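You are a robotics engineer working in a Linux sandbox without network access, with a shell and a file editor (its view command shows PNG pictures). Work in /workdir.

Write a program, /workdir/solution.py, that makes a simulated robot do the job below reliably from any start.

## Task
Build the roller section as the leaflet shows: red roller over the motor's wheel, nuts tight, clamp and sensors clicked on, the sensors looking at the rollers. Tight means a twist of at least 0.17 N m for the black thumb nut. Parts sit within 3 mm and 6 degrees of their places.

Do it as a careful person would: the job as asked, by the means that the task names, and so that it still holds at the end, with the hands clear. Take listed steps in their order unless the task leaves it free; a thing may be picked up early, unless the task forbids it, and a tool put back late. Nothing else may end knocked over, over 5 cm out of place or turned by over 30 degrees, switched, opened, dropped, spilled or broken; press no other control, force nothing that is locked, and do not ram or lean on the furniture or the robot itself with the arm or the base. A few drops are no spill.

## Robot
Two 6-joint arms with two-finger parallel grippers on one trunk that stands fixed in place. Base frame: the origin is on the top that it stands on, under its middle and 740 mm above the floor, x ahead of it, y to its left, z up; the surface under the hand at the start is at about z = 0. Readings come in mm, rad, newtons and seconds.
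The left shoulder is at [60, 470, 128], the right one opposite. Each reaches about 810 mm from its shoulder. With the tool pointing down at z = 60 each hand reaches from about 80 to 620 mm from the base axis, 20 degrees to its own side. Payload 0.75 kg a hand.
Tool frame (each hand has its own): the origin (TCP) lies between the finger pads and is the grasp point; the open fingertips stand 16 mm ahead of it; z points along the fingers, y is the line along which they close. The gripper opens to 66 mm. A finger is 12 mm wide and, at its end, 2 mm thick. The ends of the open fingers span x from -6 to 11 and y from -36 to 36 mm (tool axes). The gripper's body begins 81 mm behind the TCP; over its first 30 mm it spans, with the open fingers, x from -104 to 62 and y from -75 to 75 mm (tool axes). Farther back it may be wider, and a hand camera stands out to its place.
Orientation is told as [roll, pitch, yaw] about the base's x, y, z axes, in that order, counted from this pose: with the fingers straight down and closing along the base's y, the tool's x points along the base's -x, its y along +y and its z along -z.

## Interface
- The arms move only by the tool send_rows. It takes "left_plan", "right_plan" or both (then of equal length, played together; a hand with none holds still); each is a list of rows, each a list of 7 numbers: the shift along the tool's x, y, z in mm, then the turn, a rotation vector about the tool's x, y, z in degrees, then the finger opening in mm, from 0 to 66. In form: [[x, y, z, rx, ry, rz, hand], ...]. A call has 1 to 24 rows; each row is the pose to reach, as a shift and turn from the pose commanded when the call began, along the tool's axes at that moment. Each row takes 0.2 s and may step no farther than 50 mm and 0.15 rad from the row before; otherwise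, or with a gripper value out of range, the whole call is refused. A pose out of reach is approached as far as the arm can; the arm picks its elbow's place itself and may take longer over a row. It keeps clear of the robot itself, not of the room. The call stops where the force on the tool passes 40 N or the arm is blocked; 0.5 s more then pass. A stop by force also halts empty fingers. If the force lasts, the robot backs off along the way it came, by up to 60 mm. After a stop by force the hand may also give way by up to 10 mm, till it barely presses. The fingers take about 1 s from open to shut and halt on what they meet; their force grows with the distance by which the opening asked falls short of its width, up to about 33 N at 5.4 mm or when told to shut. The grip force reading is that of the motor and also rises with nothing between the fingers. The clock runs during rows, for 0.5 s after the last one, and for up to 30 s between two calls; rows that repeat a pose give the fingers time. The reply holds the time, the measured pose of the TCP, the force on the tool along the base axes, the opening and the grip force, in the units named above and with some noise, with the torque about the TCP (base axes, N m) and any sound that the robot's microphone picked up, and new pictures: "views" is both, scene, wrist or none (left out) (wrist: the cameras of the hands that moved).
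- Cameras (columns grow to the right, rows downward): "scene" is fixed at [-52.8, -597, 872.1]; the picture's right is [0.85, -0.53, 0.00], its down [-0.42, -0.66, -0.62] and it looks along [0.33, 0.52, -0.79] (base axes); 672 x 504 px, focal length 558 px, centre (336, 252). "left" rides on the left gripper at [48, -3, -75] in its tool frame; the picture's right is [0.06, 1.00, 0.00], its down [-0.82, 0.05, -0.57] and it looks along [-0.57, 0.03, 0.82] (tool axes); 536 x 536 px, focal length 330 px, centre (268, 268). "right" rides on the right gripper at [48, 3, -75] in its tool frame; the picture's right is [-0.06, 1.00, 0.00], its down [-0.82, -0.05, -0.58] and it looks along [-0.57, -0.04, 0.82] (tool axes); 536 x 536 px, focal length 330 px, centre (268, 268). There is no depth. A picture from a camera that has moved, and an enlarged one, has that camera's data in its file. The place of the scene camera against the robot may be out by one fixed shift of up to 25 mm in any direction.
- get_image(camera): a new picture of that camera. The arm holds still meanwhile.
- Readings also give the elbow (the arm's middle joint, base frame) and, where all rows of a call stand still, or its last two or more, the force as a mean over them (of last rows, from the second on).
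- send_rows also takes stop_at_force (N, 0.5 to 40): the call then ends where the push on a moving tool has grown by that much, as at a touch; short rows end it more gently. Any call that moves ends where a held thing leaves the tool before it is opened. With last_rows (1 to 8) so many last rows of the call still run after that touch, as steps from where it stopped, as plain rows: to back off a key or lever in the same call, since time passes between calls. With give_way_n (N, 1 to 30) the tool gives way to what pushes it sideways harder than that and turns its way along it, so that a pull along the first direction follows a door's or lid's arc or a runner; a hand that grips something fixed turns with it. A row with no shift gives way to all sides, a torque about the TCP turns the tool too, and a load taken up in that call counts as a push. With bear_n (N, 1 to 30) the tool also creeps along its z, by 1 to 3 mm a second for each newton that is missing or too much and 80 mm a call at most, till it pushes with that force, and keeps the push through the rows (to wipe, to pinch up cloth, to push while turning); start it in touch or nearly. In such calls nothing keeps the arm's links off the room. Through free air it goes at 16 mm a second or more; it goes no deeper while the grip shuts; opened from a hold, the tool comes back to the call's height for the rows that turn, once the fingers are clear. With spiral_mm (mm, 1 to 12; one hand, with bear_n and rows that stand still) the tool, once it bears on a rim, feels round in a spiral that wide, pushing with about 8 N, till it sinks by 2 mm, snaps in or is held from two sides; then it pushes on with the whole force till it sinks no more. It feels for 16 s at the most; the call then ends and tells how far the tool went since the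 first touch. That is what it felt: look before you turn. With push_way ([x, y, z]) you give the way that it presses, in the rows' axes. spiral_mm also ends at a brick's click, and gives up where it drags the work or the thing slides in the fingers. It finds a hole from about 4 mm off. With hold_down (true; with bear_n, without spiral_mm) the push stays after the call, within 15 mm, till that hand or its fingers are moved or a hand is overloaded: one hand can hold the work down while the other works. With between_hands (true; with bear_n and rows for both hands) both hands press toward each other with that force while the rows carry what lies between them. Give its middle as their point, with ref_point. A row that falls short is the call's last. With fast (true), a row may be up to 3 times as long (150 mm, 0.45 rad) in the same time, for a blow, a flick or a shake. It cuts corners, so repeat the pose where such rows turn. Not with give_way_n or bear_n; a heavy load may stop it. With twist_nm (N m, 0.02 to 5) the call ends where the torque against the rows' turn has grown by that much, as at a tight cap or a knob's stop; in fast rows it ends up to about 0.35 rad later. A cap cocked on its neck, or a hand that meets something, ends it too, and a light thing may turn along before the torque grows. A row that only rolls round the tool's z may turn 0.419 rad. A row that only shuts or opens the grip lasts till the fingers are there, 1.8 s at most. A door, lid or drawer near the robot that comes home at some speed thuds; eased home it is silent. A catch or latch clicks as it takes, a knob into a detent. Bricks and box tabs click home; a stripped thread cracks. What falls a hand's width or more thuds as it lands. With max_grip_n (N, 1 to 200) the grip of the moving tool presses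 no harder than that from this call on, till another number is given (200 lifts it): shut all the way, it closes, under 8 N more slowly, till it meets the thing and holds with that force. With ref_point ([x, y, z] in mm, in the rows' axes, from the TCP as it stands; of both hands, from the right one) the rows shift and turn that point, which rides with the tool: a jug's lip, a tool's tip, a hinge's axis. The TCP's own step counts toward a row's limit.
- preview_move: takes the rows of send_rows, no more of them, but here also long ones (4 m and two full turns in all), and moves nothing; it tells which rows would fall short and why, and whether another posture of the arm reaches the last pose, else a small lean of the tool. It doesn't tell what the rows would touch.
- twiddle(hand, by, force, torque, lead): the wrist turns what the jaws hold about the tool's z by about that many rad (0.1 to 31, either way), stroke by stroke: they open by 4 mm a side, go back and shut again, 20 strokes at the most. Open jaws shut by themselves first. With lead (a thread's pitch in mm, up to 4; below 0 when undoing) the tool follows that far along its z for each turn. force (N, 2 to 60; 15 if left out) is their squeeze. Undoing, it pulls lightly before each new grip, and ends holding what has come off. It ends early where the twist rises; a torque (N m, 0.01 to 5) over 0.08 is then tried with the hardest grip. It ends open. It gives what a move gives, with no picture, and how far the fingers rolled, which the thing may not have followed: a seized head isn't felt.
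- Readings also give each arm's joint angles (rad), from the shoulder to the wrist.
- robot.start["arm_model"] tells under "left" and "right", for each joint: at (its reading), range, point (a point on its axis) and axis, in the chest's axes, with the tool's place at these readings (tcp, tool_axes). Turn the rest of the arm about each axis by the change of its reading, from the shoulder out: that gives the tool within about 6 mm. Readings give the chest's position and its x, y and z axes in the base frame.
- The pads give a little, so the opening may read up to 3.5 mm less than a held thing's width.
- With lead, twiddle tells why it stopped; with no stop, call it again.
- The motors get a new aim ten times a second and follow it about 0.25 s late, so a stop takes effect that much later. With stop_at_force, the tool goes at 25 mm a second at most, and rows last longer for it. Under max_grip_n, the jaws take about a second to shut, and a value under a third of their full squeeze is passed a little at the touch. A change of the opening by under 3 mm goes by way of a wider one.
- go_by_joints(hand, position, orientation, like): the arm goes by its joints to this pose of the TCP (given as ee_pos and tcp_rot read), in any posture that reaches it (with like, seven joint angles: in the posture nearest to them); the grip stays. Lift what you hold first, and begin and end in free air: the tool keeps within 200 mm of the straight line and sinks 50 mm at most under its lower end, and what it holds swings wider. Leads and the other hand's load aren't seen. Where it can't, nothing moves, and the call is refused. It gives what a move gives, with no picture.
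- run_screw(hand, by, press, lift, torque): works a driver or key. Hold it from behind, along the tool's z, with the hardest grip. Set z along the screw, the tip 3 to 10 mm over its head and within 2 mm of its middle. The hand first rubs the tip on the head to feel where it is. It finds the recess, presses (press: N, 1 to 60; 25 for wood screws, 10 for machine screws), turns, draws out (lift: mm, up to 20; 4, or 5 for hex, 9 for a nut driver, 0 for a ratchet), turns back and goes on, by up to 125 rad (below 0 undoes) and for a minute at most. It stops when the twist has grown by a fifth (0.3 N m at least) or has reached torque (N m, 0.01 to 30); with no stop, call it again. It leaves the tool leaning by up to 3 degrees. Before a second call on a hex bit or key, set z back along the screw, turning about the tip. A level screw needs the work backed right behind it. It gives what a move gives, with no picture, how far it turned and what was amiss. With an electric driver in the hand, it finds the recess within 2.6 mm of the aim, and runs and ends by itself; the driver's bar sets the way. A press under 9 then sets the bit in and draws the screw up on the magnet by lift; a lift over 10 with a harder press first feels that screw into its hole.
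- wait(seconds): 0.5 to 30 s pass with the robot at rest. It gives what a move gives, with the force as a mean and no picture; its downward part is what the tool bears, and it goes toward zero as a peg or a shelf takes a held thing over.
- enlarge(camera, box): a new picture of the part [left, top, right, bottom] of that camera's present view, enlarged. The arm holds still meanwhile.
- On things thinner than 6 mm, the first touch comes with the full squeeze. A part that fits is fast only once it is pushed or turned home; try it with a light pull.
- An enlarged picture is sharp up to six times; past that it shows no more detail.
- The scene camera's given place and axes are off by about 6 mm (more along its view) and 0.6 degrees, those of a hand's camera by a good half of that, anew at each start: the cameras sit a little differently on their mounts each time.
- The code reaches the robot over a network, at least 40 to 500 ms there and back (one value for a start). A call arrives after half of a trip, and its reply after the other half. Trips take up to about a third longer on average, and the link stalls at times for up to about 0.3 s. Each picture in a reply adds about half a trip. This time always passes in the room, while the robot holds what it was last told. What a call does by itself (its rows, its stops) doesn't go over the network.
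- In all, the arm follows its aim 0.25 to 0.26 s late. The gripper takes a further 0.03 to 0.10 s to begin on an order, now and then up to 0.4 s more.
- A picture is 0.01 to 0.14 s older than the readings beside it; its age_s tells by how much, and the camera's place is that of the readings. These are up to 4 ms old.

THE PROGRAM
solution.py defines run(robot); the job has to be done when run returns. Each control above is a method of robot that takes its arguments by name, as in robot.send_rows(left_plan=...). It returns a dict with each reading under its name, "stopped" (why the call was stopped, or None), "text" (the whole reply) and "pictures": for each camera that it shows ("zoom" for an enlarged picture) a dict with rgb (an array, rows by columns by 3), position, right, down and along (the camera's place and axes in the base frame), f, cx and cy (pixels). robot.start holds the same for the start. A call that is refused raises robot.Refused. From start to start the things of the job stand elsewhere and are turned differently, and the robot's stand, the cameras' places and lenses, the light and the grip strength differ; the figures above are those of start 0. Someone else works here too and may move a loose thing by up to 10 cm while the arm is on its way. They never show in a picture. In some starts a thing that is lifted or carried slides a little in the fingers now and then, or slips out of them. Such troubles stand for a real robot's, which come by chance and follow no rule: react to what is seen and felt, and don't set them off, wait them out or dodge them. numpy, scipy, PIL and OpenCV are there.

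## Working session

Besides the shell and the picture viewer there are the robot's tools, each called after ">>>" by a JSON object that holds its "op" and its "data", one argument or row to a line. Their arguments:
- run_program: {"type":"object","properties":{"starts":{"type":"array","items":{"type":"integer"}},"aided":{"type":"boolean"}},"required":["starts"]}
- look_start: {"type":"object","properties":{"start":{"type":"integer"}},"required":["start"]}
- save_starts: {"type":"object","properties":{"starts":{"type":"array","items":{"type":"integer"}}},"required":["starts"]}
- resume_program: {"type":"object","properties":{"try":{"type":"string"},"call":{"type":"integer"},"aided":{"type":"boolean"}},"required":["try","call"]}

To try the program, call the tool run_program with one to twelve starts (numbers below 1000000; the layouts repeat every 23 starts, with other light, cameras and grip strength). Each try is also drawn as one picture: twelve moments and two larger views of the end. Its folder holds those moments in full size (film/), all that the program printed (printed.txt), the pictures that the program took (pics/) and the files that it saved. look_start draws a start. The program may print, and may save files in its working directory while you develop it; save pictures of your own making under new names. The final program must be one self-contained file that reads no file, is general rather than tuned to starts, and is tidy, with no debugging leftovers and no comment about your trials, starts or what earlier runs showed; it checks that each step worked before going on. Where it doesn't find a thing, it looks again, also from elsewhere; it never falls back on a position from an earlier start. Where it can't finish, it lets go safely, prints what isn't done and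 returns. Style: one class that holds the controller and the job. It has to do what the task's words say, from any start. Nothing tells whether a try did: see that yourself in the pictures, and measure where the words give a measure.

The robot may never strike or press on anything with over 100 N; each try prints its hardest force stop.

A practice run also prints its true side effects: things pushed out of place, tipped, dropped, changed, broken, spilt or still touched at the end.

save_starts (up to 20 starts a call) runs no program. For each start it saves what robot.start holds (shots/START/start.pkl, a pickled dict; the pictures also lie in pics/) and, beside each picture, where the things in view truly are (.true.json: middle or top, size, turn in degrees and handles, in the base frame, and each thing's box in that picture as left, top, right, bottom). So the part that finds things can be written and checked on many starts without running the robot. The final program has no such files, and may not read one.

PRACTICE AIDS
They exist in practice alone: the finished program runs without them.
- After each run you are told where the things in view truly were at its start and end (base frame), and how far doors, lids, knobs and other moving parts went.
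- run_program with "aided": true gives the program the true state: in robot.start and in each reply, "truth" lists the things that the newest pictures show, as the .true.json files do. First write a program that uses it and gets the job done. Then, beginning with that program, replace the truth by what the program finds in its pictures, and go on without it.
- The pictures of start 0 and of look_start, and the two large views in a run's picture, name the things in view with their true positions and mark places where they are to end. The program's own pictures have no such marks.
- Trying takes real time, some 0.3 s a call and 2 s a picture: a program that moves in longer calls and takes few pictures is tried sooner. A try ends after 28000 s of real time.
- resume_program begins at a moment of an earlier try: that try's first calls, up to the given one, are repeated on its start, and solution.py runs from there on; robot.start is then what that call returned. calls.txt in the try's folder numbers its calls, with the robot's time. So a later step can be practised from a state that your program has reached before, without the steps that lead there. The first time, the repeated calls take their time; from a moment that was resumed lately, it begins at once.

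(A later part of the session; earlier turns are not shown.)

```bash
cd /workdir/src; cat a_geometry.py ab_models.py
```

```text
"""Builds the roller section with two arms, guided by the hand cameras.

Every part is a small set of convex solids. Parts are found by colour and located by fitting their
edges. One Kalman filter ties the parts, the plate, the camera mounts and the arms' joint errors
together, and the arms are servoed through their joint friction to the poses that it gives.
Lengths are in mm.
"""
import contextlib
import functools
import itertools
import re
from types import SimpleNamespace as Bag

import cv2
import numpy as np
from scipy.linalg import block_diag
from scipy.spatial import ConvexHull
from scipy.spatial.transform import Rotation

cv2.setNumThreads(1)

UP = np.array([0.0, 0.0, 1.0])
TOOL_DOWN = np.diag([-1.0, 1.0, -1.0])


# ---------------------------------------------------------------------------------------- poses
def pose(at=(0, 0, 0), turn=None):
    """A 4x4 pose from a position and a rotation matrix."""
    T = np.eye(4)
    T[:3, 3] = at
    if turn is not None:
        T[:3, :3] = turn
    return T


def rot(vector):
    return cv2.Rodrigues(np.array(vector, float))[0]


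def turned(x=0.0, y=0.0, z=0.0):
    """A pure turn: degrees about x, then y, then z."""
    return pose(turn=Rotation.from_euler("xyz", (x, y, z), degrees=True).as_matrix())


def flat(x, y, z=0.0, yaw=0.0):
    return pose((x, y, z), rot(UP * np.radians(yaw)))


def raised(T, height):
    return pose(UP * height) @ T


def inv(T):
    return pose(-T[:3, :3].T @ T[:3, 3], T[:3, :3].T)


def put(T, points):
    return np.asarray(points, float) @ T[:3, :3].T + T[:3, 3]


def step(vector):
    """A pose from a shift and a rotation vector."""
    return pose(vector[:3], rot(vector[3:]))


def six(T):
    return np.r_[T[:3, 3], Rotation.from_matrix(T[:3, :3]).as_rotvec()]


def between(A, B):
    """The shift and the rotation vector, in base axes, that lead from pose A to pose B."""
    return six(pose(B[:3, 3] - A[:3, 3], B[:3, :3] @ A[:3, :3].T))


def skew(v):
    return np.array([[0, -v[2], v[1]], [v[2], 0, -v[0]], [-v[1], v[0], 0]])


def adjoint(T):
    """Carries a small step in T's own axes over to the axes that T is given in."""
    R = T[:3, :3]
    return np.block([[R, skew(T[:3, 3]) @ R], [np.zeros((3, 3)), R]])


def spread(mm, degrees):
    """Covariance of a small step with these standard deviations."""
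    return np.diag(np.r_[np.ones(3) * mm, np.radians(np.ones(3) * degrees)] ** 2)


def level_spread(T, mm, degrees):
    """Covariance, in T's own axes, of a step whose standard deviations are told in base axes."""
    A = adjoint(pose(turn=T[:3, :3].T))
    return A @ spread(mm, degrees) @ A.T


def length(v):
    return np.linalg.norm(v, axis=-1)


def unit(v):
    return v / (length(v)[..., None] + 1e-12)


def yaw_of(T):
    return np.degrees(np.arctan2(T[1, 0], T[0, 0]))


def wrap(angle, period=360.0):
    return (angle + period / 2) % period - period / 2


# ----------------------------------------------------------------------------------------- arms
JOINTS = [0, 1, 3, 4, 5, 6]
SHOULDER, ELBOW, ROLL = 1, 2, 5


def read_chain(start, side):
    """An arm's joint axes in the base frame."""
    model = start["arm_model"][side]
    square = lambda axes: Rotation.from_matrix(np.array(axes, float).T).as_matrix()
    chest = pose(start["chest position"], square(start["chest axes"]))
    at, point, axis, limits = (np.array(model[key], float)[JOINTS] for key in ("at", "point", "axis", "range"))
    return Bag(at=at, point=put(chest, point), axis=unit(axis @ chest[:3, :3].T), limits=limits,
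               tool=chest @ pose(model["tcp"], square(model["tool_axes"])))


def forward(chain, q):
    """The tool's pose, its Jacobian, and a point on each joint's axis."""
    R, shift, axes, points = np.eye(3), np.zeros(3), np.empty((6, 3)), np.empty((6, 3))
    for j in range(6):
        axes[j], points[j] = R @ chain.axis[j], R @ chain.point[j] + shift
        R = R @ rot(chain.axis[j] * (q[j] - chain.at[j]))
        shift = points[j] - R @ chain.point[j]
    T = pose(shift, R) @ chain.tool
    return T, np.vstack([np.cross(axes, T[:3, 3] - points).T, axes.T]), points


def backward(chain, T, q):
    """Joint angles near q that give this pose, or None."""
    for _ in range(40):
        now, J, _ = forward(chain, q)
        miss = between(now, T)
        if length(miss[:3]) < 1e-3 and length(miss[3:]) < 1e-5:
            return q
        change = np.linalg.lstsq(J, miss, rcond=None)[0]
        q = q + change * min(1.0, 0.4 / np.abs(change).max())
        if q[ELBOW] < 0.2:
            return None
    return None


def weight_torques(chain, q, payload=0.0):
    """The rough torque (N m) that the arm's weight and a payload (kg) put on each joint."""
    T, J, p = forward(chain, q)
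    masses = ((0.8, (p[1] + p[2]) / 2, 2), (0.8, (p[2] + p[4]) / 2, 3), (0.9, (p[4] + T[:3, 3]) / 2, 5),
              (payload, T[:3, 3], 5))
    torques = np.zeros(6)
    for mass, at, borne_by in masses:
        torques[:borne_by] += (np.cross(at - p, -9.81e-3 * mass * UP) * J[3:].T).sum(1)[:borne_by]
    return torques


# --------------------------------------------------------------------------------------- solids
COLOURS = dict(mat=(35, 82, 103), plate=(192, 187, 182), pink=(150, 60, 78), green=(104, 136, 72),
               navy=(32, 36, 72), grey=(66, 66, 68), steel=(140, 142, 144), gear=(114, 115, 117),
               black=(34, 34, 34), red=(148, 51, 58), purple=(115, 106, 146), yellow=(164, 144, 58),
               blue=(52, 84, 130), white=(200, 198, 198), cap=(91, 84, 86), tray=(60, 60, 62),
               hole=(36, 36, 36), bore=(14, 14, 14), olive=(56, 48, 16), hidden=(33, 33, 33))
PAINT = {name: k for k, name in enumerate(COLOURS)}
OPPONENT = np.array([[0.33, 0.33, 0.33], [0.7, -0.7, 0.0], [0.4, 0.4, -0.8]])
TINT = np.log(np.array(list(COLOURS.values()), float) + 12) @ OPPONENT.T


def hull(paint, corners, edges=(), rounding=0.0):
    """A convex solid; its edges are pairs of corner numbers."""
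    corners = np.array(corners, float)
    planes = np.unique(np.round(ConvexHull(corners).equations, 6), axis=0)
    return Bag(paint=PAINT[paint], corners=corners, planes=planes, edges=list(edges), rounding=rounding, radius=None)


def prism(paint, outline, low, high, axis=2, rounding=0.0):
    """A convex outline drawn out from low to high along an axis."""
    n = len(outline)
    corners = [np.insert(np.array(p, float), axis, h) for h in (low, high) for p in outline]
    edges = [(a + k, a + (k + 1) % n) for a in (0, n) for k in range(n)] + [(k, k + n) for k in range(n)]
    return hull(paint, corners, edges, rounding)


def box(paint, x0, x1, y0, y1, z0, z1, rounding=0.0):
    return prism(paint, [(x0, y0), (x1, y0), (x1, y1), (x0, y1)], z0, z1, 2, rounding)


def rod(paint, a, b, radius, rounding=0.0):
    a, b = np.array(a, float), np.array(b, float)
    axis = unit(b - a)
    u = unit(np.cross(axis, (0.3, 0.5, 0.8)))
    v = np.cross(axis, u)
    angles = np.arange(12)[:, None] * np.pi / 6
    ring = 1.02 * radius * (np.cos(angles) * u + np.sin(angles) * v)
    return Bag(paint=PAINT[paint], corners=np.vstack([a + ring, b + ring]), a=a, b=b, axis=axis, u=u, v=v,
               radius=radius, rounding=rounding)


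def moved(solid, T):
    """A copy of a solid at another pose."""
    copy = Bag(**vars(solid))
    copy.corners = put(T, solid.corners)
    if solid.radius is None:
        copy.planes = solid.planes @ inv(T)
    else:
        copy.a, copy.b = put(T, [solid.a, solid.b])
        copy.axis, copy.u, copy.v = np.array([solid.axis, solid.u, solid.v]) @ T[:3, :3].T
    return copy


def edge_runs(s):
    """For each edge of a solid: its length, and a function from a fraction of it to point, way and two normals."""
    if s.radius is None:
        for i, j in s.edges:
            a, b = s.corners[i], s.corners[j]
            off = np.abs(s.planes @ np.r_[a, 1]) + np.abs(s.planes @ np.r_[b, 1])
            first, second = s.planes[np.argsort(off)[:2], :3]
            way, span = unit(b - a), length(b - a) - 1.0 - s.rounding
            yield span, lambda t: ((a + b) / 2 + (t - 0.5) * span * way, way, first, second)
    else:
        out = lambda t: np.cos(2 * np.pi * t) * s.u + np.sin(2 * np.pi * t) * s.v
        for end, normal in ((s.a, -s.axis), (s.b, s.axis)):
            yield 2 * np.pi * s.radius, lambda t: (end + s.radius * out(t), out(t + 0.25), out(t), normal)


def shape(solids, counts=None):
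    """A rigid set of solids with points strewn along its edges."""
    rows, numbers = [np.zeros((0, 15))], []
    for k, s in enumerate(solids):
        for span, run in edge_runs(s):
            n = max(0, int(span / 0.5)) if counts is None else counts[len(numbers)]
            numbers.append(n)
            serial = np.arange(n)[:, None]
            columns = run((serial + 0.5) / max(n, 1)) + (k, serial - n // 2, s.rounding)
            rows.append(np.hstack([column + np.zeros((n, 1)) for column in columns]))
    return Bag(solids=solids, rows=np.vstack(rows), counts=numbers, corners=np.vstack([s.corners for s in solids]))


def clearance(solids, points):
    """About how far each of the points is from the solids."""
    least = np.full(len(points), np.inf)
    for s in solids:
        if s.radius is None:
            off = (points @ s.planes[:, :3].T + s.planes[:, 3]).max(1)
        else:
            h = (points - s.a) @ s.axis
            off = np.max([length(points - s.a - h[:, None] * s.axis) - s.radius, -h, h - length(s.b - s.a)], 0)
        least = np.minimum(least, off)
    return least


# ---------------------------------------------------------------------------------------- parts
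# The plate's x runs along the roller section, its y points to the sensor posts and its top is at z = 0.
# A part's axes are those of the plate when it sits in its place.
PLATE_TOP = 16.0
WALL_TOP = 60.3
SLOTS = [38.0 * k - 95.0 for k in range(6)]


def hole(x, y, z, radius, paint="hole"):
    return rod(paint, (x, y, z - 0.1), (x, y, z + 0.02), radius)


def plate_solids():
    solids = [box("plate", -185, 185, -60, 80, -13, 0, 0.8)]
    for s, paint, edge in ((-1, "pink", -60), (1, "green", 80)):
        solids += [box(paint, -148, 148, 35 * s - 4, 35 * s + 4, -0.5, 0.03),
                   box("grey", 76 * s - 7, 76 * s + 7, 57, 71, 0, 58, 0.8),
                   box("grey", 76 * s - 4, 76 * s + 4, 60, 68, 58, 68, 0.8),
                   box("grey", 44.2 * s - 77.5, 44.2 * s - 74.5, -12, 12, 0, 5, 0.5),
                   box("grey", -77, -57, 15.2 * s - 1.5, 15.2 * s + 1.5, 0, 5, 0.5),
                   rod("steel", (-44.2, 18.1 * s, 0), (-44.2, 18.1 * s, 7.5), 1.9)]
        for e in (-1, 1):
            solids += [rod("steel", (160 * e, 35 * s, 0), (160 * e, 35 * s, 17), 2.8),
                       box("navy", 170.6 * e, 185.9 * e, edge - 8 * s, edge + 0.9 * s, -13, 0.6, 0.8)]
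    return solids


def motor_solids():
    return [box("green", -42, 42, -13, 13, 0, 5, 0.7), box("gear", -40.2, 4, -11.9, 11.9, 5, 33, 1.5),
            rod("steel", (4, 0, 17.7), (35.8, 0, 17.7), 12), rod("cap", (35.8, 0, 17.7), (41, 0, 17.7), 11.9, 1.0),
            rod("black", (-19, 14.6, 23.8), (-19, 21.5, 23.8), 16.7, 0.7),
            rod("pink", (-19, 21.4, 23.8), (-19, 21.6, 23.8), 9)]


def clamp_solids():
    return [box("pink", -8, 8, -22, 22, 31, 35.5, 0.7)] + [box("pink", -8, 8, 14 * s, 22 * s, 0, 31, 0.7) for s in (-1, 1)]


def frame_solids(paint):
    floor = 49.3
    solids = [box(paint, -174, 174, -12, 12, 0, 5.5, 0.7), box(paint, -126, 126, -4, 4, 5.5, floor, 0.7)]
    for a, b in zip([-126] + [x + 3.5 for x in SLOTS], [x - 3.5 for x in SLOTS] + [126]):
        outline = [(a, floor), (b, floor), (b, WALL_TOP - 2), (b - 2, WALL_TOP), (a + 2, WALL_TOP), (a, WALL_TOP - 2)]
        solids.append(prism(paint, outline, -4, 4, 1, 0.7))
    solids += [rod("steel", (x, 0, WALL_TOP), (x, 0, 69), 2.5, 1.0) for x in (-116, -76, 76, 116)]
    return solids + [hole(x, 0, 5.5, 3.6) for x in (-160, 160)]


def nut_solids():
    angles = np.radians(np.arange(12) * 30 + 15)
    return [prism("black", 12.35 * np.c_[np.cos(angles), np.sin(angles)], 4, 15, 2, 0.7),
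            rod("black", (0, 0, 0), (0, 0, 4), 7), hole(0, 0, 15, 3.35, "bore")]


def roller_solids(paint):
    return [rod(paint, (0, -27, 0), (0, 27, 0), 11, 1.0), rod("black", (0, -30, 0), (0, 30, 0), 5),
            rod("steel", (0, -40, 0), (0, 40, 0), 3)]


def rail_solids():
    return [box("purple", -105, 105, -6, 6, 0, 12, 0.7)] + [hole(x, 0, 12, 3) for x in (-76, 76)]


def stop_solids():
    return [box("yellow", -7, 7, -43, 43, 0, 18, 0.7)] + [hole(0, y, 18, 3.2, "olive") for y in (-35, 35)]


def sensor_solids():
    return [box("blue", -13, 13, -9, 9, 0, 28, 0.8), prism("white", [(-8, 6), (0, -6), (8, 6)], 27.9, 28.03),
            rod("black", (-4, -9, 22), (-4, -15, 22), 2.5, 1.5), rod("steel", (4, -9, 22), (4, -15, 22), 2.5, 1.5)]


def fingers(opening, paint="hidden"):
    """Both fingers in the tool's axes."""
    solids = []
    for s in (-1, 1):
        corners = np.array([(7.8, 0.1, 16), (-2.1, 0.1, 16), (7.8, 2, 16), (-2.1, 2, 16),
                            (22.8, 25.8, -50), (-23.7, 5.6, -50), (21.7, 5.6, -50), (-23.7, 25.8, -50)])
        root = [(-24, -49), (19, -41), (26.5, -46), (29, -53), (23, -85), (-35, -85)]
        solids += [hull(paint, (corners + (0, opening / 2, 0)) * (1, s, 1), [(0, 1), (2, 4), (1, 5)]),
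                   hull("hidden", [(x, s * (opening / 2 + y), z) for x, z in root for y in (5.5, 32)])]
    return shape(solids)


def grasps(tip, across, width, leans=(0,), spins=(0,), pad=3.0):
    """Poses of the tool on a part: the fingertips go to tip and close along the axis across, on this width.

    The hand may lean about the closing line, and spin about the y of a round part.
    """
    return [Bag(width=width, T=turned(y=spin) @ pose(tip + UP * 5 * abs(np.sin(np.radians(lean))))
                @ turned(y=lean, z=flip + 90 * (across == "x")) @ pose(turn=TOOL_DOWN) @ pose((-pad, 0, -FINGERTIP[2])))
            for flip in (0, 180) for lean in leans for spin in spins]


def kind(solids, paint, count, period, holds, rim, pegs=(0, 0), spins=(0,), rests=(0.0,), click=False):
    """What the job needs to know about one kind of part.

    paint: the colour to look for; period: the turn after which it looks the same; rim: its height over its seat when
    it first touches; pegs: this point and its opposite must be in line then; rests: the heights at which it may lie.
    The open fingers may come down off centre by one of the asides; they can roll a roller away from a neighbour.
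    """
    turns = [turned(y=spin, z=yaw) for yaw in range(0, 360, period) for spin in spins]
    return Bag(model=shape(solids), paint=PAINT[paint], count=count, period=period, grasps=holds, turns=turns, rim=rim,
               pegs=np.outer((-1, 1), np.r_[pegs, 0.0]), rests=rests, click=click,
               asides=(0, 4.5, -4.5) + (9.5, -9.5) * (len(spins) > 1))


def frame_kind(paint):
    return kind(frame_solids(paint), paint, 1, 180, grasps((0, 0, 40), "y", 8, TILTS), 17, (160, 0))


def roller_kind(paint, count):
    holds = grasps((0, 0, -7.5), "x", 22, (0, -14, 14, -28, 28), TILTS[:7])
    return kind(roller_solids(paint), paint, count, 180, holds, 13, (0, 35), TILTS[:7], (ON_TRAY, 11.0))


FINGERTIP = np.array([3.0, 0.0, 16.0])
TILTS = (0, -8, 8, -16, 16, -24, 24, -32, 32)
PLATE = kind(plate_solids(), "plate", 1, 360, [], 0, rests=(PLATE_TOP,))
TRAY = shape([box("tray", -25, 25, -42, 42, 0, 3.9)])
ON_TRAY = 15.0
CRADLES = [pose((x, y, 0)) for x in (-50, 0, 50) for y in (-100, 0, 100) if x or y]  # a roller's neighbours in the tray
KINDS = {
    "pink frame": frame_kind("pink"),
    "green frame": frame_kind("green"),
    "rail": kind(rail_solids(), "purple", 2, 180, grasps((0, 0, 3), "y", 12, TILTS), 8.7, (76, 0)),
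    "stop": kind(stop_solids(), "yellow", 2, 180, grasps((0, 0, 5), "x", 14, TILTS), 8.7, (0, 35)),
    "red roller": roller_kind("red", 1),
    "clamp": kind(clamp_solids(), "pink", 1, 180,
                  grasps((0, 0, 18), "y", 44, TILTS) + grasps((0, 0, 20), "x", 16, TILTS), 7.5, (0, 18), click=True),
    "sensor": kind(sensor_solids(), "white", 2, 360, grasps((0, 0, 10), "x", 26, TILTS[:5]), 10, (8, 0), click=True),
    "motor": kind(motor_solids(), "gear", 1, 360, grasps((11, 0, 9), "y", 24), 5, (40, 0)),
    "steel roller": roller_kind("steel", 5),
    "nut": kind(nut_solids(), "black", 4, 30, grasps((0, 0, 8), "y", 24, pad=0.5), 11.5),
}

# The leaflet's steps: the part, its seat on the plate, and the frames that carry it.
BOTH = ("pink frame", "green frame")
STEPS = ([("motor", flat(-76, 0), ()), ("clamp", flat(-44.2, 0), ()),
          ("green frame", flat(0, 35), ()), ("pink frame", flat(0, -35), ())]
         + [("nut", flat(x, y, 5.5), ()) for x in (160, -160) for y in (35, -35)]
         + [("red roller" if x == SLOTS[0] else "steel roller", flat(x, 0, 52.3), BOTH) for x in SLOTS[::-1]]
         + [("rail", flat(0, 35, WALL_TOP), BOTH[1:]), ("rail", flat(0, -35, WALL_TOP), BOTH[:1])]
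         + [("stop", flat(x, 0, WALL_TOP), BOTH) for x in (116, -116)]
         + [("sensor", flat(x, 64, 58), ()) for x in (76, -76)])

# The hands keep off the back wall, its window sill, the side wall and the leaflet's stand, whose y counts from the
# plate's, and off the camera mast and the arms' feet.
SIDE_WALL = 585.0
ROOM = [box("mat", 733, 900, -900, 900, 0, 900), box("mat", 700, 900, -900, 900, 165, 900),
        box("mat", -200, 900, SIDE_WALL, 900, 0, 900), prism("mat", [(505, 0), (645, 270), (700, 0)], -215, 215, 1)]
STANDS = [rod("mat", (0, 0, 0), (0, 0, 900), 55)]
STANDS += [rod("mat", (60, y, 0), (60, y, top), radius) for y in (-470, 470) for top, radius in ((50, 105), (150, 65))]


def cramp(gap):
    """What it costs to come this near to something."""
    return 4 * np.exp(-gap / 8) if gap > -3 else np.inf


@functools.cache
def hand_points(opening):
    """Points on the outside of the gripper, in the tool's axes."""
    finger = [(x, s * (opening / 2 + y), z) for s in (-1, 1) for z in np.linspace(16, -50, 9)
              for x in (7.8 + 0.23 * (16 - z), 3, -2.1 - 0.33 * (16 - z)) for y in (0.5, 2 + 0.36 * (16 - z))]
    body = [(x, y, z) for x in (-104, -78, -52, -25, 25, 62) for y in range(-75, 76, 25) for z in (-78, -115, -150)
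            if min(abs(x), abs(y)) < 30]
    return np.array(finger + body)
```

```bash
cd /workdir/src; cat b_vision.py bb_spot.py build.py hook.py experiments.py
```

```text
# ------------------------------------------------------------------------------------- pictures
def as_picture(raw):
    rgb = np.asarray(raw["rgb"])
    axes = Rotation.from_matrix(np.array([raw["right"], raw["down"], raw["along"]], float).T).as_matrix()
    return Bag(f=float(raw["f"]), centre=np.array([raw["cx"], raw["cy"]], float), size=np.array(rgb.shape[1::-1]),
               soft=cv2.GaussianBlur(rgb.astype(np.float32), (0, 0), 0.7), told=pose(raw["position"], axes))


def project(picture, points):
    """Pixel places of points that are given in camera axes."""
    return picture.f * points[..., :2] / np.maximum(points[..., 2:], 1e-3) + picture.centre


def rays(picture, pixels):
    pixels = np.asarray(pixels, float)
    return np.concatenate([(pixels - picture.centre) / picture.f, np.ones(pixels.shape[:-1] + (1,))], -1)


def pierce(s, origin, directions):
    """Where rays enter and leave a solid, and the normal where they enter."""
    if s.radius is None:
        slope = directions @ s.planes[:, :3].T
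        t = -(s.planes[:, :3] @ origin + s.planes[:, 3]) / np.where(np.abs(slope) < 1e-9, 1e-9, slope)
        enter = np.where(slope < -1e-9, t, -1e9)
        return enter.max(1), np.where(slope >= -1e-9, t, 1e9).min(1), s.planes[enter.argmax(1), :3]
    start = origin - s.a
    h, slope = start @ s.axis, directions @ s.axis + 1e-12
    o, d = start - h * s.axis, directions - slope[:, None] * s.axis
    a, b = (d * d).sum(1) + 1e-12, d @ o
    square = b * b - a * (o @ o - s.radius ** 2)
    root = np.sqrt(np.maximum(square, 0))
    side, ends = (-b - root) / a, np.array([-h / slope, (length(s.b - s.a) - h) / slope])
    face = np.where((side > ends.min(0))[:, None], (o + side[:, None] * d) / s.radius,
                    -np.sign(slope)[:, None] * s.axis)
    return np.maximum(side, ends.min(0)), np.where(square > 0, np.minimum((-b + root) / a, ends.max(0)), -1e9), face


def trace(scene, picture, pixels):
    """What each pixel's ray meets first: depth, paint, number of the solid, and surface normal."""
    directions = rays(picture, pixels)
    n = len(directions)
    depth, paint, solid, normal = np.full(n, 1e6), np.zeros(n, int), np.full(n, -1), np.zeros((n, 3))
    number = -1
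    for model, T in scene:
        origin, local = inv(T)[:3, 3], directions @ T[:3, :3]
        for s in model.solids:
            number += 1
            seen = put(T, s.corners)
            if seen[:, 2].max() < 1:
                continue
            i = np.arange(n)
            if seen[:, 2].min() > 1:
                uv = project(picture, seen)
                (u0, v0), (u1, v1), (u, v) = uv.min(0) - 2, uv.max(0) + 2, pixels.T
                i = np.flatnonzero((u > u0) & (u < u1) & (v > v0) & (v < v1))
            if len(i):
                near, far, face = pierce(s, origin, local[i])
                hit = (near < far) & (near > 0) & (near < depth[i])
                i = i[hit]
                depth[i], paint[i], solid[i], normal[i] = near[hit], s.paint, number, face[hit] @ T[:3, :3].T
    return depth, paint, solid, normal


def outline_rows(model, eye):
    """The edge points of a model, and those on the sides of its rods as seen from the eye.

    A thick steel rod mirrors what is beside it, so its sides are faint and get fewer points.
    """
    rows = [model.rows]
    for k, s in enumerate(model.solids):
        if s.radius is None:
            continue
        off = eye - s.a - ((eye - s.a) @ s.axis) * s.axis
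        n = int(round(length(s.b - s.a)) * (1 if s.paint == PAINT["steel"] and s.radius > 5 else 2)) - 1
        if length(off) < 1.2 * s.radius or n < 2:
            continue
        cos, serial = s.radius / length(off), np.arange(n)[:, None]
        for side in (-1, 1):
            out = cos * unit(off) + side * np.sqrt(1 - cos * cos) * np.cross(s.axis, unit(off))
            points = s.a + s.radius * out + (serial + 1) / (n + 1) * (s.b - s.a)
            rows.append(np.hstack([c + np.zeros((n, 1)) for c in (points, s.axis, out, out, k, serial - n // 2, 0)]))
    return np.vstack(rows)


def rounded(rows, eye):
    """Where edge points appear, given that the edges are rounded off."""
    points, ways, a, b = (rows[:, k:k + 3] for k in (0, 3, 6, 9))
    view = points - eye
    out = unit(np.cross(ways, view))
    out *= np.sign((out * (a + b)).sum(1))[:, None]
    crease = ((a * view).sum(1) * (b * view).sum(1) > 0)[:, None]
    return points + rows[:, 14:] * (np.where(crease, unit(a + b), out) - (a + b) / (1.001 + (a * b).sum(1))[:, None])


def visible_edges(picture, model, T, others, gap=5.0):
    """Points on the model's edges that this picture should show, with the paints on both sides."""
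    eye = inv(T)[:3, 3]
    rows = outline_rows(model, eye)
    seen = put(T, rows[:, :3])
    uv = project(picture, seen)
    along = project(picture, seen + 0.5 * rows[:, 3:6] @ T[:3, :3].T) - uv
    every = np.maximum(1, np.round(gap / (length(along) + 1e-6)))
    facing = np.minimum(*(((rows[:, :3] - eye) * rows[:, k:k + 3]).sum(1) for k in (6, 9))) < 0.5
    inside = (seen[:, 2] > 15) & (uv > 4).all(1) & (uv < picture.size - 4).all(1)
    i = np.flatnonzero(inside & facing & (rows[:, 13] % every == 0))
    far, across = seen[i, 2], unit(along[i]) @ np.array([[0, 1.0], [-1, 0]])
    probes = uv[i] + np.array([-2.5, -0.4, 0.4, 2.5])[:, None, None] * across
    hits = trace([(model, T)] + list(others), picture, probes.reshape(-1, 2))
    depth, paint, solid, normal = (a.reshape((4, len(i)) + a.shape[1:]) for a in hits)
    own = (solid[1:3] == rows[i, 12]).any(0)
    front = depth[1:3].min(0) > far - 1.5 - 8 * far / picture.f
    bent = (normal[1] * normal[2]).sum(1) < 0.6
    clear = (paint[0] == paint[1]) & (paint[2] == paint[3]) & (paint != PAINT["hidden"]).all(0)
    k = own & front & clear & ((paint[1] != paint[2]) | bent)
    points = rounded(rows[i[k]], eye)
    mine = (solid[1:3, k] >= 0) & (solid[1:3, k] < len(model.solids))
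    return Bag(points=points, uv=project(picture, put(T, points)), across=across[k], before=paint[1][k],
               after=paint[2][k], outward=1.0 * mine[0] - mine[1], index=i[k])


def find_edges(picture, e, reach):
    """Within each point's reach along its normal: where the best edges of the expected colours lie, and how good."""
    offsets = np.arange(-reach.max() - 3, reach.max() + 4, dtype=np.float32)
    along = e.across @ np.array([[0, 1.0], [-1, 0]])
    grid = (e.uv - 0.5)[:, None] + offsets[:, None] * e.across[:, None]
    line = sum(cv2.remap(picture.soft, (grid + t * along[:, None]).astype(np.float32), None, cv2.INTER_LINEAR,
                         borderMode=cv2.BORDER_REPLICATE) for t in (-1.5, 0, 1.5)) / 3
    slope = length((line[:, 2:] - line[:, :-2]) @ OPPONENT.T)
    left, middle, right = slope[:, 1:-3], slope[:, 2:-2], slope[:, 3:-1]
    peak = (middle >= left) & (middle > right)
    place = offsets[3:-3] + np.where(peak, 0.5 * (left - right) / np.minimum(left - 2 * middle + right, -1e-6), 0)
    tint, weights = np.log(line + 12) @ OPPONENT.T, np.array([0.25, 1, 1])
    change = tint[:, 5:-1] + tint[:, 6:] - tint[:, 1:-5] - tint[:, :-6]
    expected = (TINT[e.after] - TINT[e.before]) * weights
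    agree = (unit(change * weights) * unit(expected)[:, None]).sum(2)
    sure = np.clip(length(expected) / 0.17, 0, 1)[:, None]
    match = sure * (0.05 + 0.95 * np.clip(agree, 0, 1) ** 2) + (1 - sure) * 0.5 * unit(change)[..., 0] ** 2
    glare, vivid = line.min(2) > 200, length(TINT[:, None, 1:]) > 0.2
    match = np.maximum(match, 0.4 * (glare[:, 1:-5] & vivid[e.before] | glare[:, 5:-1] & vivid[e.after]))
    middle = middle * (np.abs(offsets[3:-3]) <= reach[:, None])
    strength = (middle / (line[:, 3:-3].mean(2) + 40)) ** 2
    standing = 0.4 + 0.6 * middle / (middle.max(1, keepdims=True) + 1e-6)
    quality = peak * match * standing * strength / (strength + 0.06 ** 2)
    best = np.argsort(-quality, axis=1)[:, :5]
    e.offset, e.quality, e.sure = np.take_along_axis(place, best, 1), np.take_along_axis(quality, best, 1), sure[:, 0]


def gather(picture, model, T, others, cov, most):
    """Edge candidates, searched as far as the covariance asks for. A seventh slope lets the outline swell."""
    e = visible_edges(picture, model, T, others)
    if len(e.uv) < 3:
        return None
    seen = put(T, e.points)
    scale = picture.f / seen[:, 2:]
    pull = np.c_[e.across, -(e.across * seen[:, :2]).sum(1) / seen[:, 2]] * scale @ T[:3, :3]
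    e.slopes = np.c_[pull, np.cross(e.points, pull), e.outward[:, None] * np.hypot(0.25, 0.1 * scale)]
    e.blur = np.hypot(0.5, 0.1 * scale[:, 0])
    doubt = np.sqrt(((e.slopes @ cov) * e.slopes).sum(1))
    find_edges(picture, e, np.clip(2.5 * np.maximum(doubt, np.percentile(doubt, 80)) + 3, 4, most).astype(int))
    return e


def settle(e, steps, lean, information, widths):
    """Robust least squares from several starting steps at once, with a shrinking tolerance."""
    outer = (e.slopes[:, :, None] * e.slopes[:, None]).reshape(-1, 49)
    worth = min(1.0, 60 / len(e.blur))
    for width in widths:
        tolerance = np.hypot(e.blur, width)
        miss = e.offset - (steps @ e.slopes.T)[..., None]
        belief = e.quality * np.exp(-0.5 * (miss / tolerance[:, None]) ** 2)
        total = belief.sum(2)
        weight = worth * total / (total + 0.15) / tolerance ** 2
        miss = (belief * miss).sum(2) / (total + 1e-9)
        normal = (weight @ outer).reshape(-1, 7, 7)
        pull = (weight * miss) @ e.slopes - (steps + lean) @ information
        steps = steps + np.linalg.solve(normal + information, pull[..., None])[..., 0]
    merit = worth * np.log(total + 0.15).sum(1) - 0.5 * (((steps + lean) @ information) * (steps + lean)).sum(1)
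    k = merit.argmax()
    return steps[k], normal[k], total[k]


def support(e, matches):
    """The share of the expected edges that were found. The few that fix a long part lengthwise count extra."""
    found = np.minimum(matches / 0.25, 1)
    share = found @ e.sure / (e.sure.sum() + 3)
    holds = e.sure[:, None] * np.minimum(np.abs(unit(e.slopes[:, :3])[:, :2]) / 0.3, 1) ** 2
    return 0.7 * share + 0.3 * ((found @ holds + 2 * share) / (holds.sum(0) + 2)).min()


def fit(picture, model, guess, cov, others=(), search=None):
    """The pose of a model in camera axes, from its edges and a guess with this covariance, which search narrows."""
    T, information = guess, block_diag(np.linalg.inv(cov), 1)
    doubt = np.linalg.inv(information if search is None else information + block_diag(np.linalg.inv(search), 0))
    draws = np.random.default_rng(0).standard_normal((40, 7))
    result = Bag(T=guess, cov=cov, support=0.0, count=0, slopes=np.zeros((1, 6)))
    for most, tries, rounds in ((40, 40, 9), (14, 8, 6), (6, 0, 2)):
        e = gather(picture, model, T, others, doubt, most)
        if e is None:
            break
        wide = np.sqrt(np.median(((e.slopes @ doubt) * e.slopes).sum(1)))
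        starts = np.vstack([np.zeros(7), draws[:tries] @ np.linalg.cholesky(doubt).T])
        widths = np.r_[np.geomspace(np.clip(0.6 * wide, 0.6, 10), 0.5, rounds), 0, 0, 0]
        move, normal, total = settle(e, starts, np.r_[six(inv(guess) @ T), 0], information, widths)
        T, after = T @ step(move[:6]), np.linalg.inv(normal + information)
        doubt = doubt * 0.06 + after
        result = Bag(T=T, cov=after[:6, :6], support=support(e, total), count=e.sure.sum(), slopes=e.slopes[:, :6])
    return result


def likeness(picture):
    """For each paint, how well each pixel of the halved picture matches it (0 to 1). The mat is the reference."""
    tint = np.log(cv2.resize(picture.soft, None, fx=0.5, fy=0.5, interpolation=cv2.INTER_AREA) + 12) @ OPPONENT.T
    teal = length((tint - TINT[PAINT["mat"]])[..., 1:]) < 0.25
    if teal.mean() > 0.02:
        tint -= (np.median(tint[teal], 0) - TINT[PAINT["mat"]]) * (0.6, 0.2, 0.8)
    tint, cost = tint.astype(np.float32), []
    for bright, *colour in TINT:
        depth, hue = np.hypot(*colour), np.arctan2(colour[1], colour[0])
        lighter = tint[..., 0] - bright
        deeper = tint[..., 1] * np.cos(hue) + tint[..., 2] * np.sin(hue) - depth * (1 + 0.4 * np.minimum(lighter, 0.3))
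        aside = tint[..., 2] * np.cos(hue) - tint[..., 1] * np.sin(hue)
        cost.append((lighter / 0.38) ** 2 + (deeper / (0.05 + 0.2 * depth)) ** 2 + (aside / (0.05 + 0.04 * depth)) ** 2)
    cost = np.array(cost, np.float32)
    return np.exp(-(cost - np.minimum(cost.min(0), 9)) / 4)


def draw(canvas, outlines, values):
    for uv, value in zip(outlines, values):
        corners = np.round(16 * np.clip(uv - 0.5, -4e3, 4e3)).astype(np.int32)
        cv2.fillConvexPoly(canvas, cv2.convexHull(corners), value, shift=4)
    return canvas


def on_level(picture, camera, pixel, height):
    """The point at this height that a pixel shows."""
    ray = camera[:3, :3] @ rays(picture, pixel)
    return camera[:3, 3] + ray * (height - camera[2, 3]) / min(ray[2], -1e-3)


def uncovered(picture, scene):
    """The pixels of the halved picture that none of these things cover."""
    seen = [put(T, s.corners) for model, T in scene for s in model.solids if s.paint != PAINT["tray"]]
    outlines = [project(picture, np.c_[c[:, :2], np.maximum(c[:, 2], 4)]) / 2 for c in seen if c[:, 2].max() > 4]
    return cv2.erode(draw(np.ones(picture.size[::-1] // 2, np.uint8), outlines, itertools.repeat(0)), np.ones((3, 3)))


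def in_sight(picture, model, T, others):
    """The share of a model that the picture shows, with these other things about."""
    seen = put(T, model.rows[::max(1, len(model.rows) // 150), :3])
    uv = project(picture, seen)
    inside = (seen[:, 2] > 15) & (uv > 0).all(1) & (uv < picture.size).all(1)
    return (trace(others, picture, uv[inside])[0] > seen[inside, 2] - 6).sum() / len(seen)


def match_outline(picture, camera, free, kind, pixel, lies):
    """Of these ways to lie near a pixel, the one whose coloured outline matches best: its score, pose and pixel."""
    model, view = kind.model, inv(camera)
    middle = (model.corners.min(0) + model.corners.max(0)) / 2
    size = length(np.ptp(model.corners, axis=0)) * picture.f
    size /= put(view, on_level(picture, camera, pixel, put(lies[0], middle)[2]))[2]
    scale = min(1.0, 56 / size)
    half = int(0.6 * size * scale) + 4
    room = half + int(0.35 * size * scale) + 2
    crop = np.array([[2 * scale, 0, 0], [0, 2 * scale, 0]]) + np.outer(room - 0.5 - (pixel - 1) * scale, (0, 0, 1))
    cut = lambda image: cv2.warpAffine(cv2.blur(image, (max(1, round(0.5 / scale)),) * 2), crop, (2 * room, 2 * room))
    maps = {p: cut((2 * picture.likeness[p] - 1) * free) for p in {s.paint for s in model.solids}}
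    around = cut(picture.likeness[kind.paint] * free)
    best = -np.inf, None, None
    for lie in lies:
        centre = put(lie, middle)
        T = pose(on_level(picture, camera, pixel, centre[2]) - centre) @ lie
        solids = sorted(model.solids, key=lambda s: put(T, s.corners)[:, 2].max())
        outlines = [(project(picture, put(view @ T, s.corners)) - pixel) * scale + half for s in solids]
        drawn = draw(np.zeros((2 * half, 2 * half), np.uint8), outlines, [s.paint for s in solids])
        inside = (drawn > 0).astype(np.float32)
        ring = cv2.dilate(inside, np.ones((7, 7))) - cv2.dilate(inside, np.ones((3, 3)))
        score = sum(cv2.matchTemplate(image, (drawn == p).astype(np.float32), cv2.TM_CCORR) for p, image in maps.items())
        score = score / (inside.sum() + 1) - cv2.matchTemplate(around, ring, cv2.TM_CCORR) / (ring.sum() + 1)
        _, top, _, at = cv2.minMaxLoc(score)
        if top > best[0]:
            found = pixel + (np.array(at) - (room - half)) / scale
            best = top, pose(on_level(picture, camera, found, centre[2]) - centre) @ lie, found
    return best


def spot(picture, camera, scene, kind):
    """Rough poses of the things of this kind in a picture, the likeliest first; scene is what is known already."""
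    if not hasattr(picture, "likeness"):
        picture.likeness = likeness(picture)
    free = uncovered(picture, scene)
    patch = np.sort(np.ptp(np.vstack([s.corners for s in kind.model.solids if s.paint == kind.paint]), axis=0))
    extent = np.sort(np.ptp(kind.model.corners, axis=0))
    blobs = ((picture.likeness[kind.paint] * free) > 0.55).astype(np.uint8)
    _, _, stats, centres = cv2.connectedComponentsWithStats(cv2.morphologyEx(blobs, cv2.MORPH_CLOSE, np.ones((3, 3))))
    yaw_step = min(15.0, 60 * extent[0] / extent[2] + 1)
    found = []
    for area, pixel in zip(stats[1:, 4], 2 * centres[1:] + 1):
        at = on_level(picture, camera, pixel, kind.rests[0] + 10)
        area *= (2 * put(inv(camera), at)[2] / picture.f) ** 2
        if not (on_table(at) and 0.08 * patch[1] * patch[2] < area < 3 * extent[1] * extent[2]):
            continue
        for rest in kind.rests:
            lies = [flat(0, 0, rest, yaw) for yaw in np.arange(0, kind.period, yaw_step)]
            score, T, near = match_outline(picture, camera, free, kind, pixel, lies)
            if score > -0.1:
                lies = [flat(0, 0, rest, yaw_of(T) + k * yaw_step / 2) for k in (-2, -1, 0, 1, 2)]
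                found.append(match_outline(picture, camera, free, kind, near, lies)[:2])
    return [T for score, T in sorted(found, key=lambda hit: -hit[0]) if score > 0]


def on_table(at):
    return 40 < at[0] < 720 and abs(at[1]) < 640


import sys
parts=['a_geometry.py','ab_models.py','b_vision.py','bb_spot.py','c1_belief.py','c2_move.py','c3_find.py','c4_job.py']
import os
src=''.join(open('/workdir/src/'+p).read() for p in parts if os.path.exists('/workdir/src/'+p))
open('/workdir/dev/sol.py','w').write(src)
if len(sys.argv)>1:
    mode=sys.argv[1]
    if mode=='final': open('/workdir/solution.py','w').write(src)
    else: open('/workdir/solution.py','w').write("import os\nos.environ['OMP_NUM_THREADS']='1';os.environ['OPENBLAS_NUM_THREADS']='1'\n"+src+'\n\nDEV='+repr(sys.argv[2:])+'\n'+open('/workdir/src/hook.py').read())
import pickle, time, traceback, sys, copy
from PIL import Image
np.set_printoptions(suppress=True, linewidth=200, precision=2)
LOG = dict(drive=[], meas=[], pics=[], calls=[])
_f = open('dev.txt', 'w')
def say(*a):
    print(*a, file=_f, flush=True)
def s6(v): return '[' + ' '.join('%.2f' % x for x in v[:3]) + ' | ' + ' '.join('%.2f' % x for x in np.degrees(v[3:])) + ']'
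class Spy:
    def __init__(s, robot): s._r = robot; s.start = robot.start; s.Refused = robot.Refused; s.n = 0; s.t = 0; s.raw = []
    def __getattr__(s, name):
        f = getattr(s._r, name)
        def g(**k):
            s.n += 1
            r = f(**k)
            s.t = r.get('t', s.t)
            for p in r.get('pictures', {}).values(): s.raw.append({a: b for a, b in p.items() if a != 'rgb'}); s.raw[-1]['n'] = s.n
            LOG['calls'].append((s.n, name, k, {a: b for a, b in r.items() if a not in ('pictures', 'truth')}))
            t = r.get('text', '')
            extra = [l for l in t.split('\n') if l and 'joints allow' not in l and 'stops so far' not in l and not l.startswith(('t:', 'left_', 'right_', 'chest', 'picture', 'Picture'))]
            if (r.get('stopped') or extra): say('   #%d %s:' % (s.n, name), r.get('stopped'), ' / '.join(extra)[:400])
            return r
        return g
class Dev(RollerSection):
    def look(s, arm):
        p = super().look(arm)
        p.n = s.robot.n
        return p
    def measure(s, arm, pictures, node, *a, **k):
        f = super().measure(arm, pictures, node, *a, **k)
        name = 'fingers' if node is arm.tool else 'plate' if node is s.plate else node.name
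        ns = [getattr(pictures, 'n', 0)]
        rec = dict(n=ns, side=arm.side, name=name, T=f.T, guess=f.T @ inv(step(f.move)), S=f.S, cov=f.cov, support=f.support, count=f.count, q=arm.q.copy(), width=arm.width,
                   camera=s.where(arm.camera), mount=arm.camera.T.copy(), held=arm.held.name if arm.held else None, taken=False, wide=np.any(f.more),
                   things=[(p.name, s.where(p), p.parent is s.plate, p is node) for p in s.parts if p.known], plate=s.where(s.plate))
        f.rec = rec; LOG['meas'].append(rec)
        say('   pic', ns, arm.side[0], name, 'sup %.2f n %d' % (f.support, f.count), 'move', s6(f.move), 'sd', s6(np.sqrt(np.diag(f.cov))), 'wide' if np.any(f.more) else '')
        return f
    def accept(s, f):
        f.rec['taken'] = True
        super().accept(f)
    def drive(s, arm, path, free=True):
        q0, drag = arm.q.copy(), arm.drag.copy()
        try: super().drive(arm, path, free)
        finally: LOG['drive'].append(dict(n=s.robot.n, side=arm.side, q0=q0, path=np.array(path), q=arm.q.copy(), drag=drag, free=free, held=arm.held.name if arm.held else None))
    def servo(s, arm, goal, *a, **k):
        n, m0 = s.robot.n, between(s.where(arm.tool), goal)
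        ok = super().servo(arm, goal, *a, **k)
        say('   #%d servo' % s.robot.n, s.robot.n - n, 'calls from', s6(m0), 'to', s6(between(s.where(arm.tool), goal)))
        return ok
    def mount(s, *a, **k):
        state = {a: b for a, b in vars(s).items() if a not in ('robot', 'reply')}
        first = not os.path.exists('state_%d.pkl' % s.done)
        if first: pickle.dump(state, open('state_%d.pkl' % s.done, 'wb'))
        say('==== step' if first else '==== again', s.done, a[0], 'call', s.robot.n)
        try: super().mount(*a, **k)
        except Exception as e:
            say('  !!! mount', type(e).__name__, e); print('[%d %s]' % (s.done, str(e)[:28])); raise
    def set_fingers(s, arm, opening):
        super().set_fingers(arm, opening)
        if arm.held or arm.grasp.width != 24: say('   #%d fingers' % s.robot.n, opening, '->', arm.width, s.reply[arm.side + '_finger_force'])
    def roll(s, arm, angle, force=0.0):
        t = super().roll(arm, angle, force)
        if angle > 0: say('   #%d roll %.2f twist %.2f' % (s.robot.n, angle, t), 'tool', s6(six(inv(s.where(s.plate)) @ s.where(arm.tool)))[:22], 'w', arm.width)
        return t
    def sight(s, arm, guides):
        super().sight(arm, guides)
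        say('   held in plate', s6(six(inv(s.where(s.plate)) @ s.where(arm.held))), 'F', s.reply[arm.side + '_ft_force'], 'w', arm.width)
    def pick(s, way):
        say('#%d t=%.0f cpu=%.0f pick' % (s.robot.n, s.robot.t, time.process_time()), way.arm.side, way.part.name, 'cost %.2f' % way.cost, s6(between(pose(turn=TOOL_DOWN), way.part.T @ way.turn @ way.grasp.T)), 'w', way.grasp.width, 'at', way.part.T[:3, 3], 'aside', way.aside, 'RELAY' if way.spot is not None else '')
        ok = super().pick(way)
        say('   picked', ok)
        return ok
def _wrap(name):
    f = getattr(RollerSection, name)
    def g(s, *a, **k):
        words = [getattr(x, 'side', None) or getattr(x, 'name', None) or (x if isinstance(x, (str, int, float)) else '') for x in a]
        say('#%d t=%.0f cpu=%.0f %s' % (s.robot.n, s.robot.t, time.process_time(), name), *words)
        try: return f(s, *a, **k)
        except RuntimeError as e:
            say('  !! %s: %s' % (name, e)); raise
    setattr(Dev, name, g)
for _n in ('find_plate', 'calibrate', 'survey', 'insert', 'set_down', 'release', 'press', 'tighten', 'inspect', 'search', 'relays', 'recover', 'start_afresh', 'dip', 'fetch', 'push_home', 'withdraw'):
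    if hasattr(RollerSection, _n): _wrap(_n)
exec(open('/workdir/src/experiments.py').read())
def run(robot):
    spy = Spy(robot)
    if len(DEV) > 1 and DEV[1].endswith('.pkl'):
        job = Dev.__new__(Dev); vars(job).update(pickle.load(open(DEV.pop(1), 'rb'))); job.robot = spy
        for p in job.parts: p.kind = KINDS[p.name]
        job.plate.kind = PLATE; job.reply = robot.start
    else: job = Dev(spy)
    try:
        globals()[DEV[0]](job, *DEV[1:]) if DEV else job.build()
    except Exception:
        say(traceback.format_exc()); print(traceback.format_exc()[-300:])
    finally:
        for a in job.arms: say(a.side, 'errors', np.degrees(a.wrist.errors[:6]), a.wrist.errors[6:12] * 100, np.degrees(a.wrist.errors[12:]), 'mount', s6(six(inv(a.mount) @ a.camera.T)), 'drag', (a.drag.T * 1000).round(1).tolist())
        say('plate', s6(six(job.plate.T)))
        for p in job.parts: say(p.name, p.known, s6(six(job.where(p))), 'mounted ' + s6(six(inv(p.seat) @ p.T)) if p.seat is not None else '')
        say('calls', spy.n, 't', spy.t, 'cpu', time.process_time())
        LOG['raw'] = spy.raw; LOG['chains'] = {a.side: vars(a.chain) for a in job.arms}; LOG['mounts'] = {a.side: a.mount for a in job.arms}
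        pickle.dump(LOG, open('log.pkl', 'wb'))
def steps(job, *which):
    if not job.plate.known:
        job.prepare(); job.attempt(job.find_plate)
        for arm in job.arms: job.attempt(job.calibrate, arm)
        job.attempt(job.survey)
    for k in [k for w in which for k in range(int(w.split('-')[0]), int(w.split('-')[-1]) + 1)]:
        job.done = k
        name, seat, carriers = STEPS[k]
        if any(p.seat is None for p in job.parts if p.name in carriers): continue
        try: job.attempt(job.mount, *STEPS[k]); print(k, end=' ')
        except RuntimeError as e:
            say('FAILED', k, e); print('[%d FAILED]' % k, end=' '); job.attempt(job.recover)
    job.attempt(job.withdraw)
    job.done += 1
    pickle.dump({a: b for a, b in vars(job).items() if a not in ('robot', 'reply')}, open('state_%d.pkl' % job.done, 'wb'))
```

```bash
cd /workdir/dev; cat t72.py t74.py plan_test.py ed.py st.py
```

```text
from tools import *
import re
# reconstruct commanded poses for every row; list failures
out=[]
for d in sorted(glob.glob('/workdir/runs/0[12][0-9]*')):
    if not os.path.exists(d+'/log.pkl'): continue
    try: log=pickle.load(open(d+'/log.pkl','rb'))
    except Exception as e: print(d,e); continue
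    if 'calls' not in log or 'chains' not in log: continue
    aim={'left':None,'right':None}
    for n,name,k,rep in log['calls']:
        if name=='go_by_joints':
            aim[k['hand']]=pose(k['position'],Rotation.from_euler('xyz',k['orientation']).as_matrix()@TOOL_DOWN)
            if rep.get('stopped'): aim[k['hand']]=None
        elif name=='send_rows':
            for side in aim:
                rows=k.get(side+'_plan')
                if rows is None or aim[side] is None: continue
                P=[aim[side]@step(np.r_[r[:3],np.radians(r[3:6])]) for r in rows]
                text=rep.get('text',''); bad={}
                for m in re.finditer(r"row (\d+): ([^;]*); short by ([\d.]+) mm and ([\d.]+) rad",text): bad[int(m[1])]=(m[2],float(m[3]),float(m[4]))
                m=re.search(r'stopped in row (\d+).*?: (.*?);',rep.get('stopped') or '')
                if m: bad[int(m[1])]=(m[2],-1,-1)
                ch=log['chains'][side]
                for i,T in enumerate(P):
                    if length(T[:2,3]-ch['point'][0][:2])<260 or i+1 in bad:
                        out.append(dict(run=d[-11:],n=n,row=i+1,rows=len(P),side=side,T=T,opening=rows[i][6],width=rep[side+'_width'],bad=bad.get(i+1),foot=ch['point'][0]*(1,1,0),q=np.array(rep[side+'_joint angles'])[JOINTS],end=readT(rep,side),chain=ch))
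                    if i+1 in bad: break
                aim[side]=None if bad else P[-1]
                if rep.get('stopped'): aim[side]=readT(rep,side)
pickle.dump(out,open('/tmp/rows.pkl','wb'))
def gap(T,opening,foot):
    roots=[(x,s*(13+opening/2),-36.5) for x in (-12.5,12.5) for s in (-1,1)]
    p=put(T,roots)-foot
    return np.hypot(length(p[:,:2]),np.maximum(p[:,2]-55,0)).min()-127
for r in out:
    if r['bad'] and 'body' in r['bad'][0]:
        T=r['T']; print(r['run'],r['n'],r['row'],r['rows'],r['side'][0],T[:3,3]-r['foot'],np.degrees(between(pose(turn=TOOL_DOWN),T)[3:]).round(),r['opening'],r['width'],r['bad'][1:],'gap %.1f'%gap(T,max(r['opening'],r['width']),r['foot']),r['q'])
ok=[(gap(r['T'],r['opening'],r['foot']),r['run'],r['n']) for r in out if not r['bad']]
print(len(ok),sorted(ok)[:10])
from tools import *
from scipy.optimize import minimize
R=pickle.load(open('/tmp/rows.pkl','rb'))
R=[r for r in R if length((r['T'][:3,3]-r['foot'])[:2])<190 and r['T'][2,3]<130 and (not r['bad'] or 'body' in r['bad'][0])]
T=np.array([r['T'] for r in R]); T[:,:3,3]-=np.array([r['foot'] for r in R]); op=np.array([r['opening'] for r in R]); bad=np.array([bool(r['bad']) for r in R])
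print(len(R),bad.sum())
def gaps(p):
    R0,H0,m,y1,x1,xc,ytip=p
    t=np.linspace(0,1,12)
    out=np.full(len(T),1e9)
    for s in (-1,1):
        for e in (-1,1):
            P=np.zeros((len(T),len(t),3)); P[...,0]=3+t*xc+e*(5+t*x1); P[...,1]=s*(op[:,None]/2+ytip+t*y1); P[...,2]=16-66*t
            W=np.einsum('nij,nkj->nki',T[:,:3,:3],P)+T[:,None,:3,3]
            out=np.minimum(out,np.hypot(np.maximum(length(W[...,:2])-R0,0),np.maximum(W[...,2]-H0,0)).min(1))
    return out-m
def loss(p):
    g=gaps(p); return np.logaddexp(0,g[bad]/0.5).sum()+np.logaddexp(0,-g[~bad]/0.5).sum()*0.3+1e-3*((p-p0)**2).sum()
p0=np.array([100,55,30,20,15,-3,2.])
res=minimize(loss,p0,method='Nelder-Mead',options=dict(maxfev=2500)); res=minimize(loss,res.x,method='Nelder-Mead',options=dict(maxfev=2500)); print(res.x,res.fun)
g=gaps(res.x); print(g[bad]); i=np.argsort(g+1e3*bad)[:25]; print([(round(float(g[k]),1),R[k]['run'][-2:],R[k]['n']) for k in i])
from tools import *
from multiprocessing import Pool
class R: pass
only=[a for a in sys.argv[1:] if not a.isdigit()]
def one(s):
    r=R(); r.start=start(s); job=RollerSection(r); out=[]
    job.plate.known=True; job.plate.T=flat(304,-10 if s%23 in (8,17,22) else 40,16,-90)
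    for n,T in truth(s):
        p=[p for p in job.parts if p.name==n and not p.known][0]; job.lay(p,T)
    for name,seat,car in STEPS:
        if not job.loose(name): out.append('%d %s not in truth'%(s,name)); continue
        t0=time.time(); S=job.plate.T@seat
        if only and not any(o in name for o in only):
            p=job.loose(name)[0]; p.parent=job.plate; p.T=seat; continue
        try: w=job.choose(job.loose(name),S)
        except RuntimeError as e:
            out.append('%d !!! %s %s'%(s,e,[p.T[:2,3] for p in job.loose(name)])); p=job.loose(name)[0]; p.parent=job.plate; p.T=seat; continue
        T=w.part.T@w.turn@w.grasp.T; U=(S if w.spot is None else w.spot)@w.grasp.T; q=job.reaches(w.arm,T)
        out.append('%d %s %s cost %.1f w %d at %s tilt %.0f aside %.0f foot %.0f wall %.0f q %s place tilt %.0f %s %.1fs'%(s,name,w.arm.side[0],w.cost,w.grasp.width,w.part.T[:2,3].round(),np.degrees(np.arccos(-T[2,2]-1e-9)),w.aside,job.foot_gap(w.arm,q,w.grasp.width+PLAY),job.wall_gap(w.arm,q),q[[1,2,5]],np.degrees(np.arccos(-U[2,2]-1e-9)),'' if w.spot is None else 'RELAY %s %d'%(w.spot[:2,3],yaw_of(w.spot)),time.time()-t0))
        w.part.parent=job.plate; w.part.T=seat
    return out
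if __name__=='__main__':
    with Pool(2) as p:
        for out in p.imap(one,[int(a) for a in sys.argv[1:] if a.isdigit()]): print('\n'.join(out),flush=True)
def sub(f,a,b):
    f='/workdir/src/'+f; t=open(f).read(); assert t.count(a)==1,(f,a,t.count(a)); open(f,'w').write(t.replace(a,b))
"""per step: calls, insertion attempts (servo count), errors"""
import re,sys,glob
for d in sorted(glob.glob('/workdir/runs/%s*'%sys.argv[1])):
    t=open(d+'/dev.txt').read(); parts=re.split(r'==== step ',t)[1:]; out=[]
    for p in parts:
        k=p.split()[0]; ins=p.split(' insert ')[1:]
        tries=[len(re.findall(r'servo[^\n]*\n#\d+ t=\d+ cpu=\d+ dip \w+ \d',i.split(' pick ')[0])) for i in ins]
        out.append('%s:%s%s%s'%(k,'+'.join(map(str,tries)),'R'*len(re.findall(r' set_down ',p)),'!'*p.count('!!')))
    m=re.search(r'calls (\d+) t ([\d.]+)',t)
    print(d.split('/')[-1],' '.join(out),m.groups() if m else '')
    if len(sys.argv)>2:
        for p in parts:
            for l in p.split('\n'):
                if '!!' in l or 'reach' in l or 'stopped' in l or 'Traceback' in l or 'thud' in l or 'pop' in l: print('     ',p.split()[0],l.strip()[:150])
```

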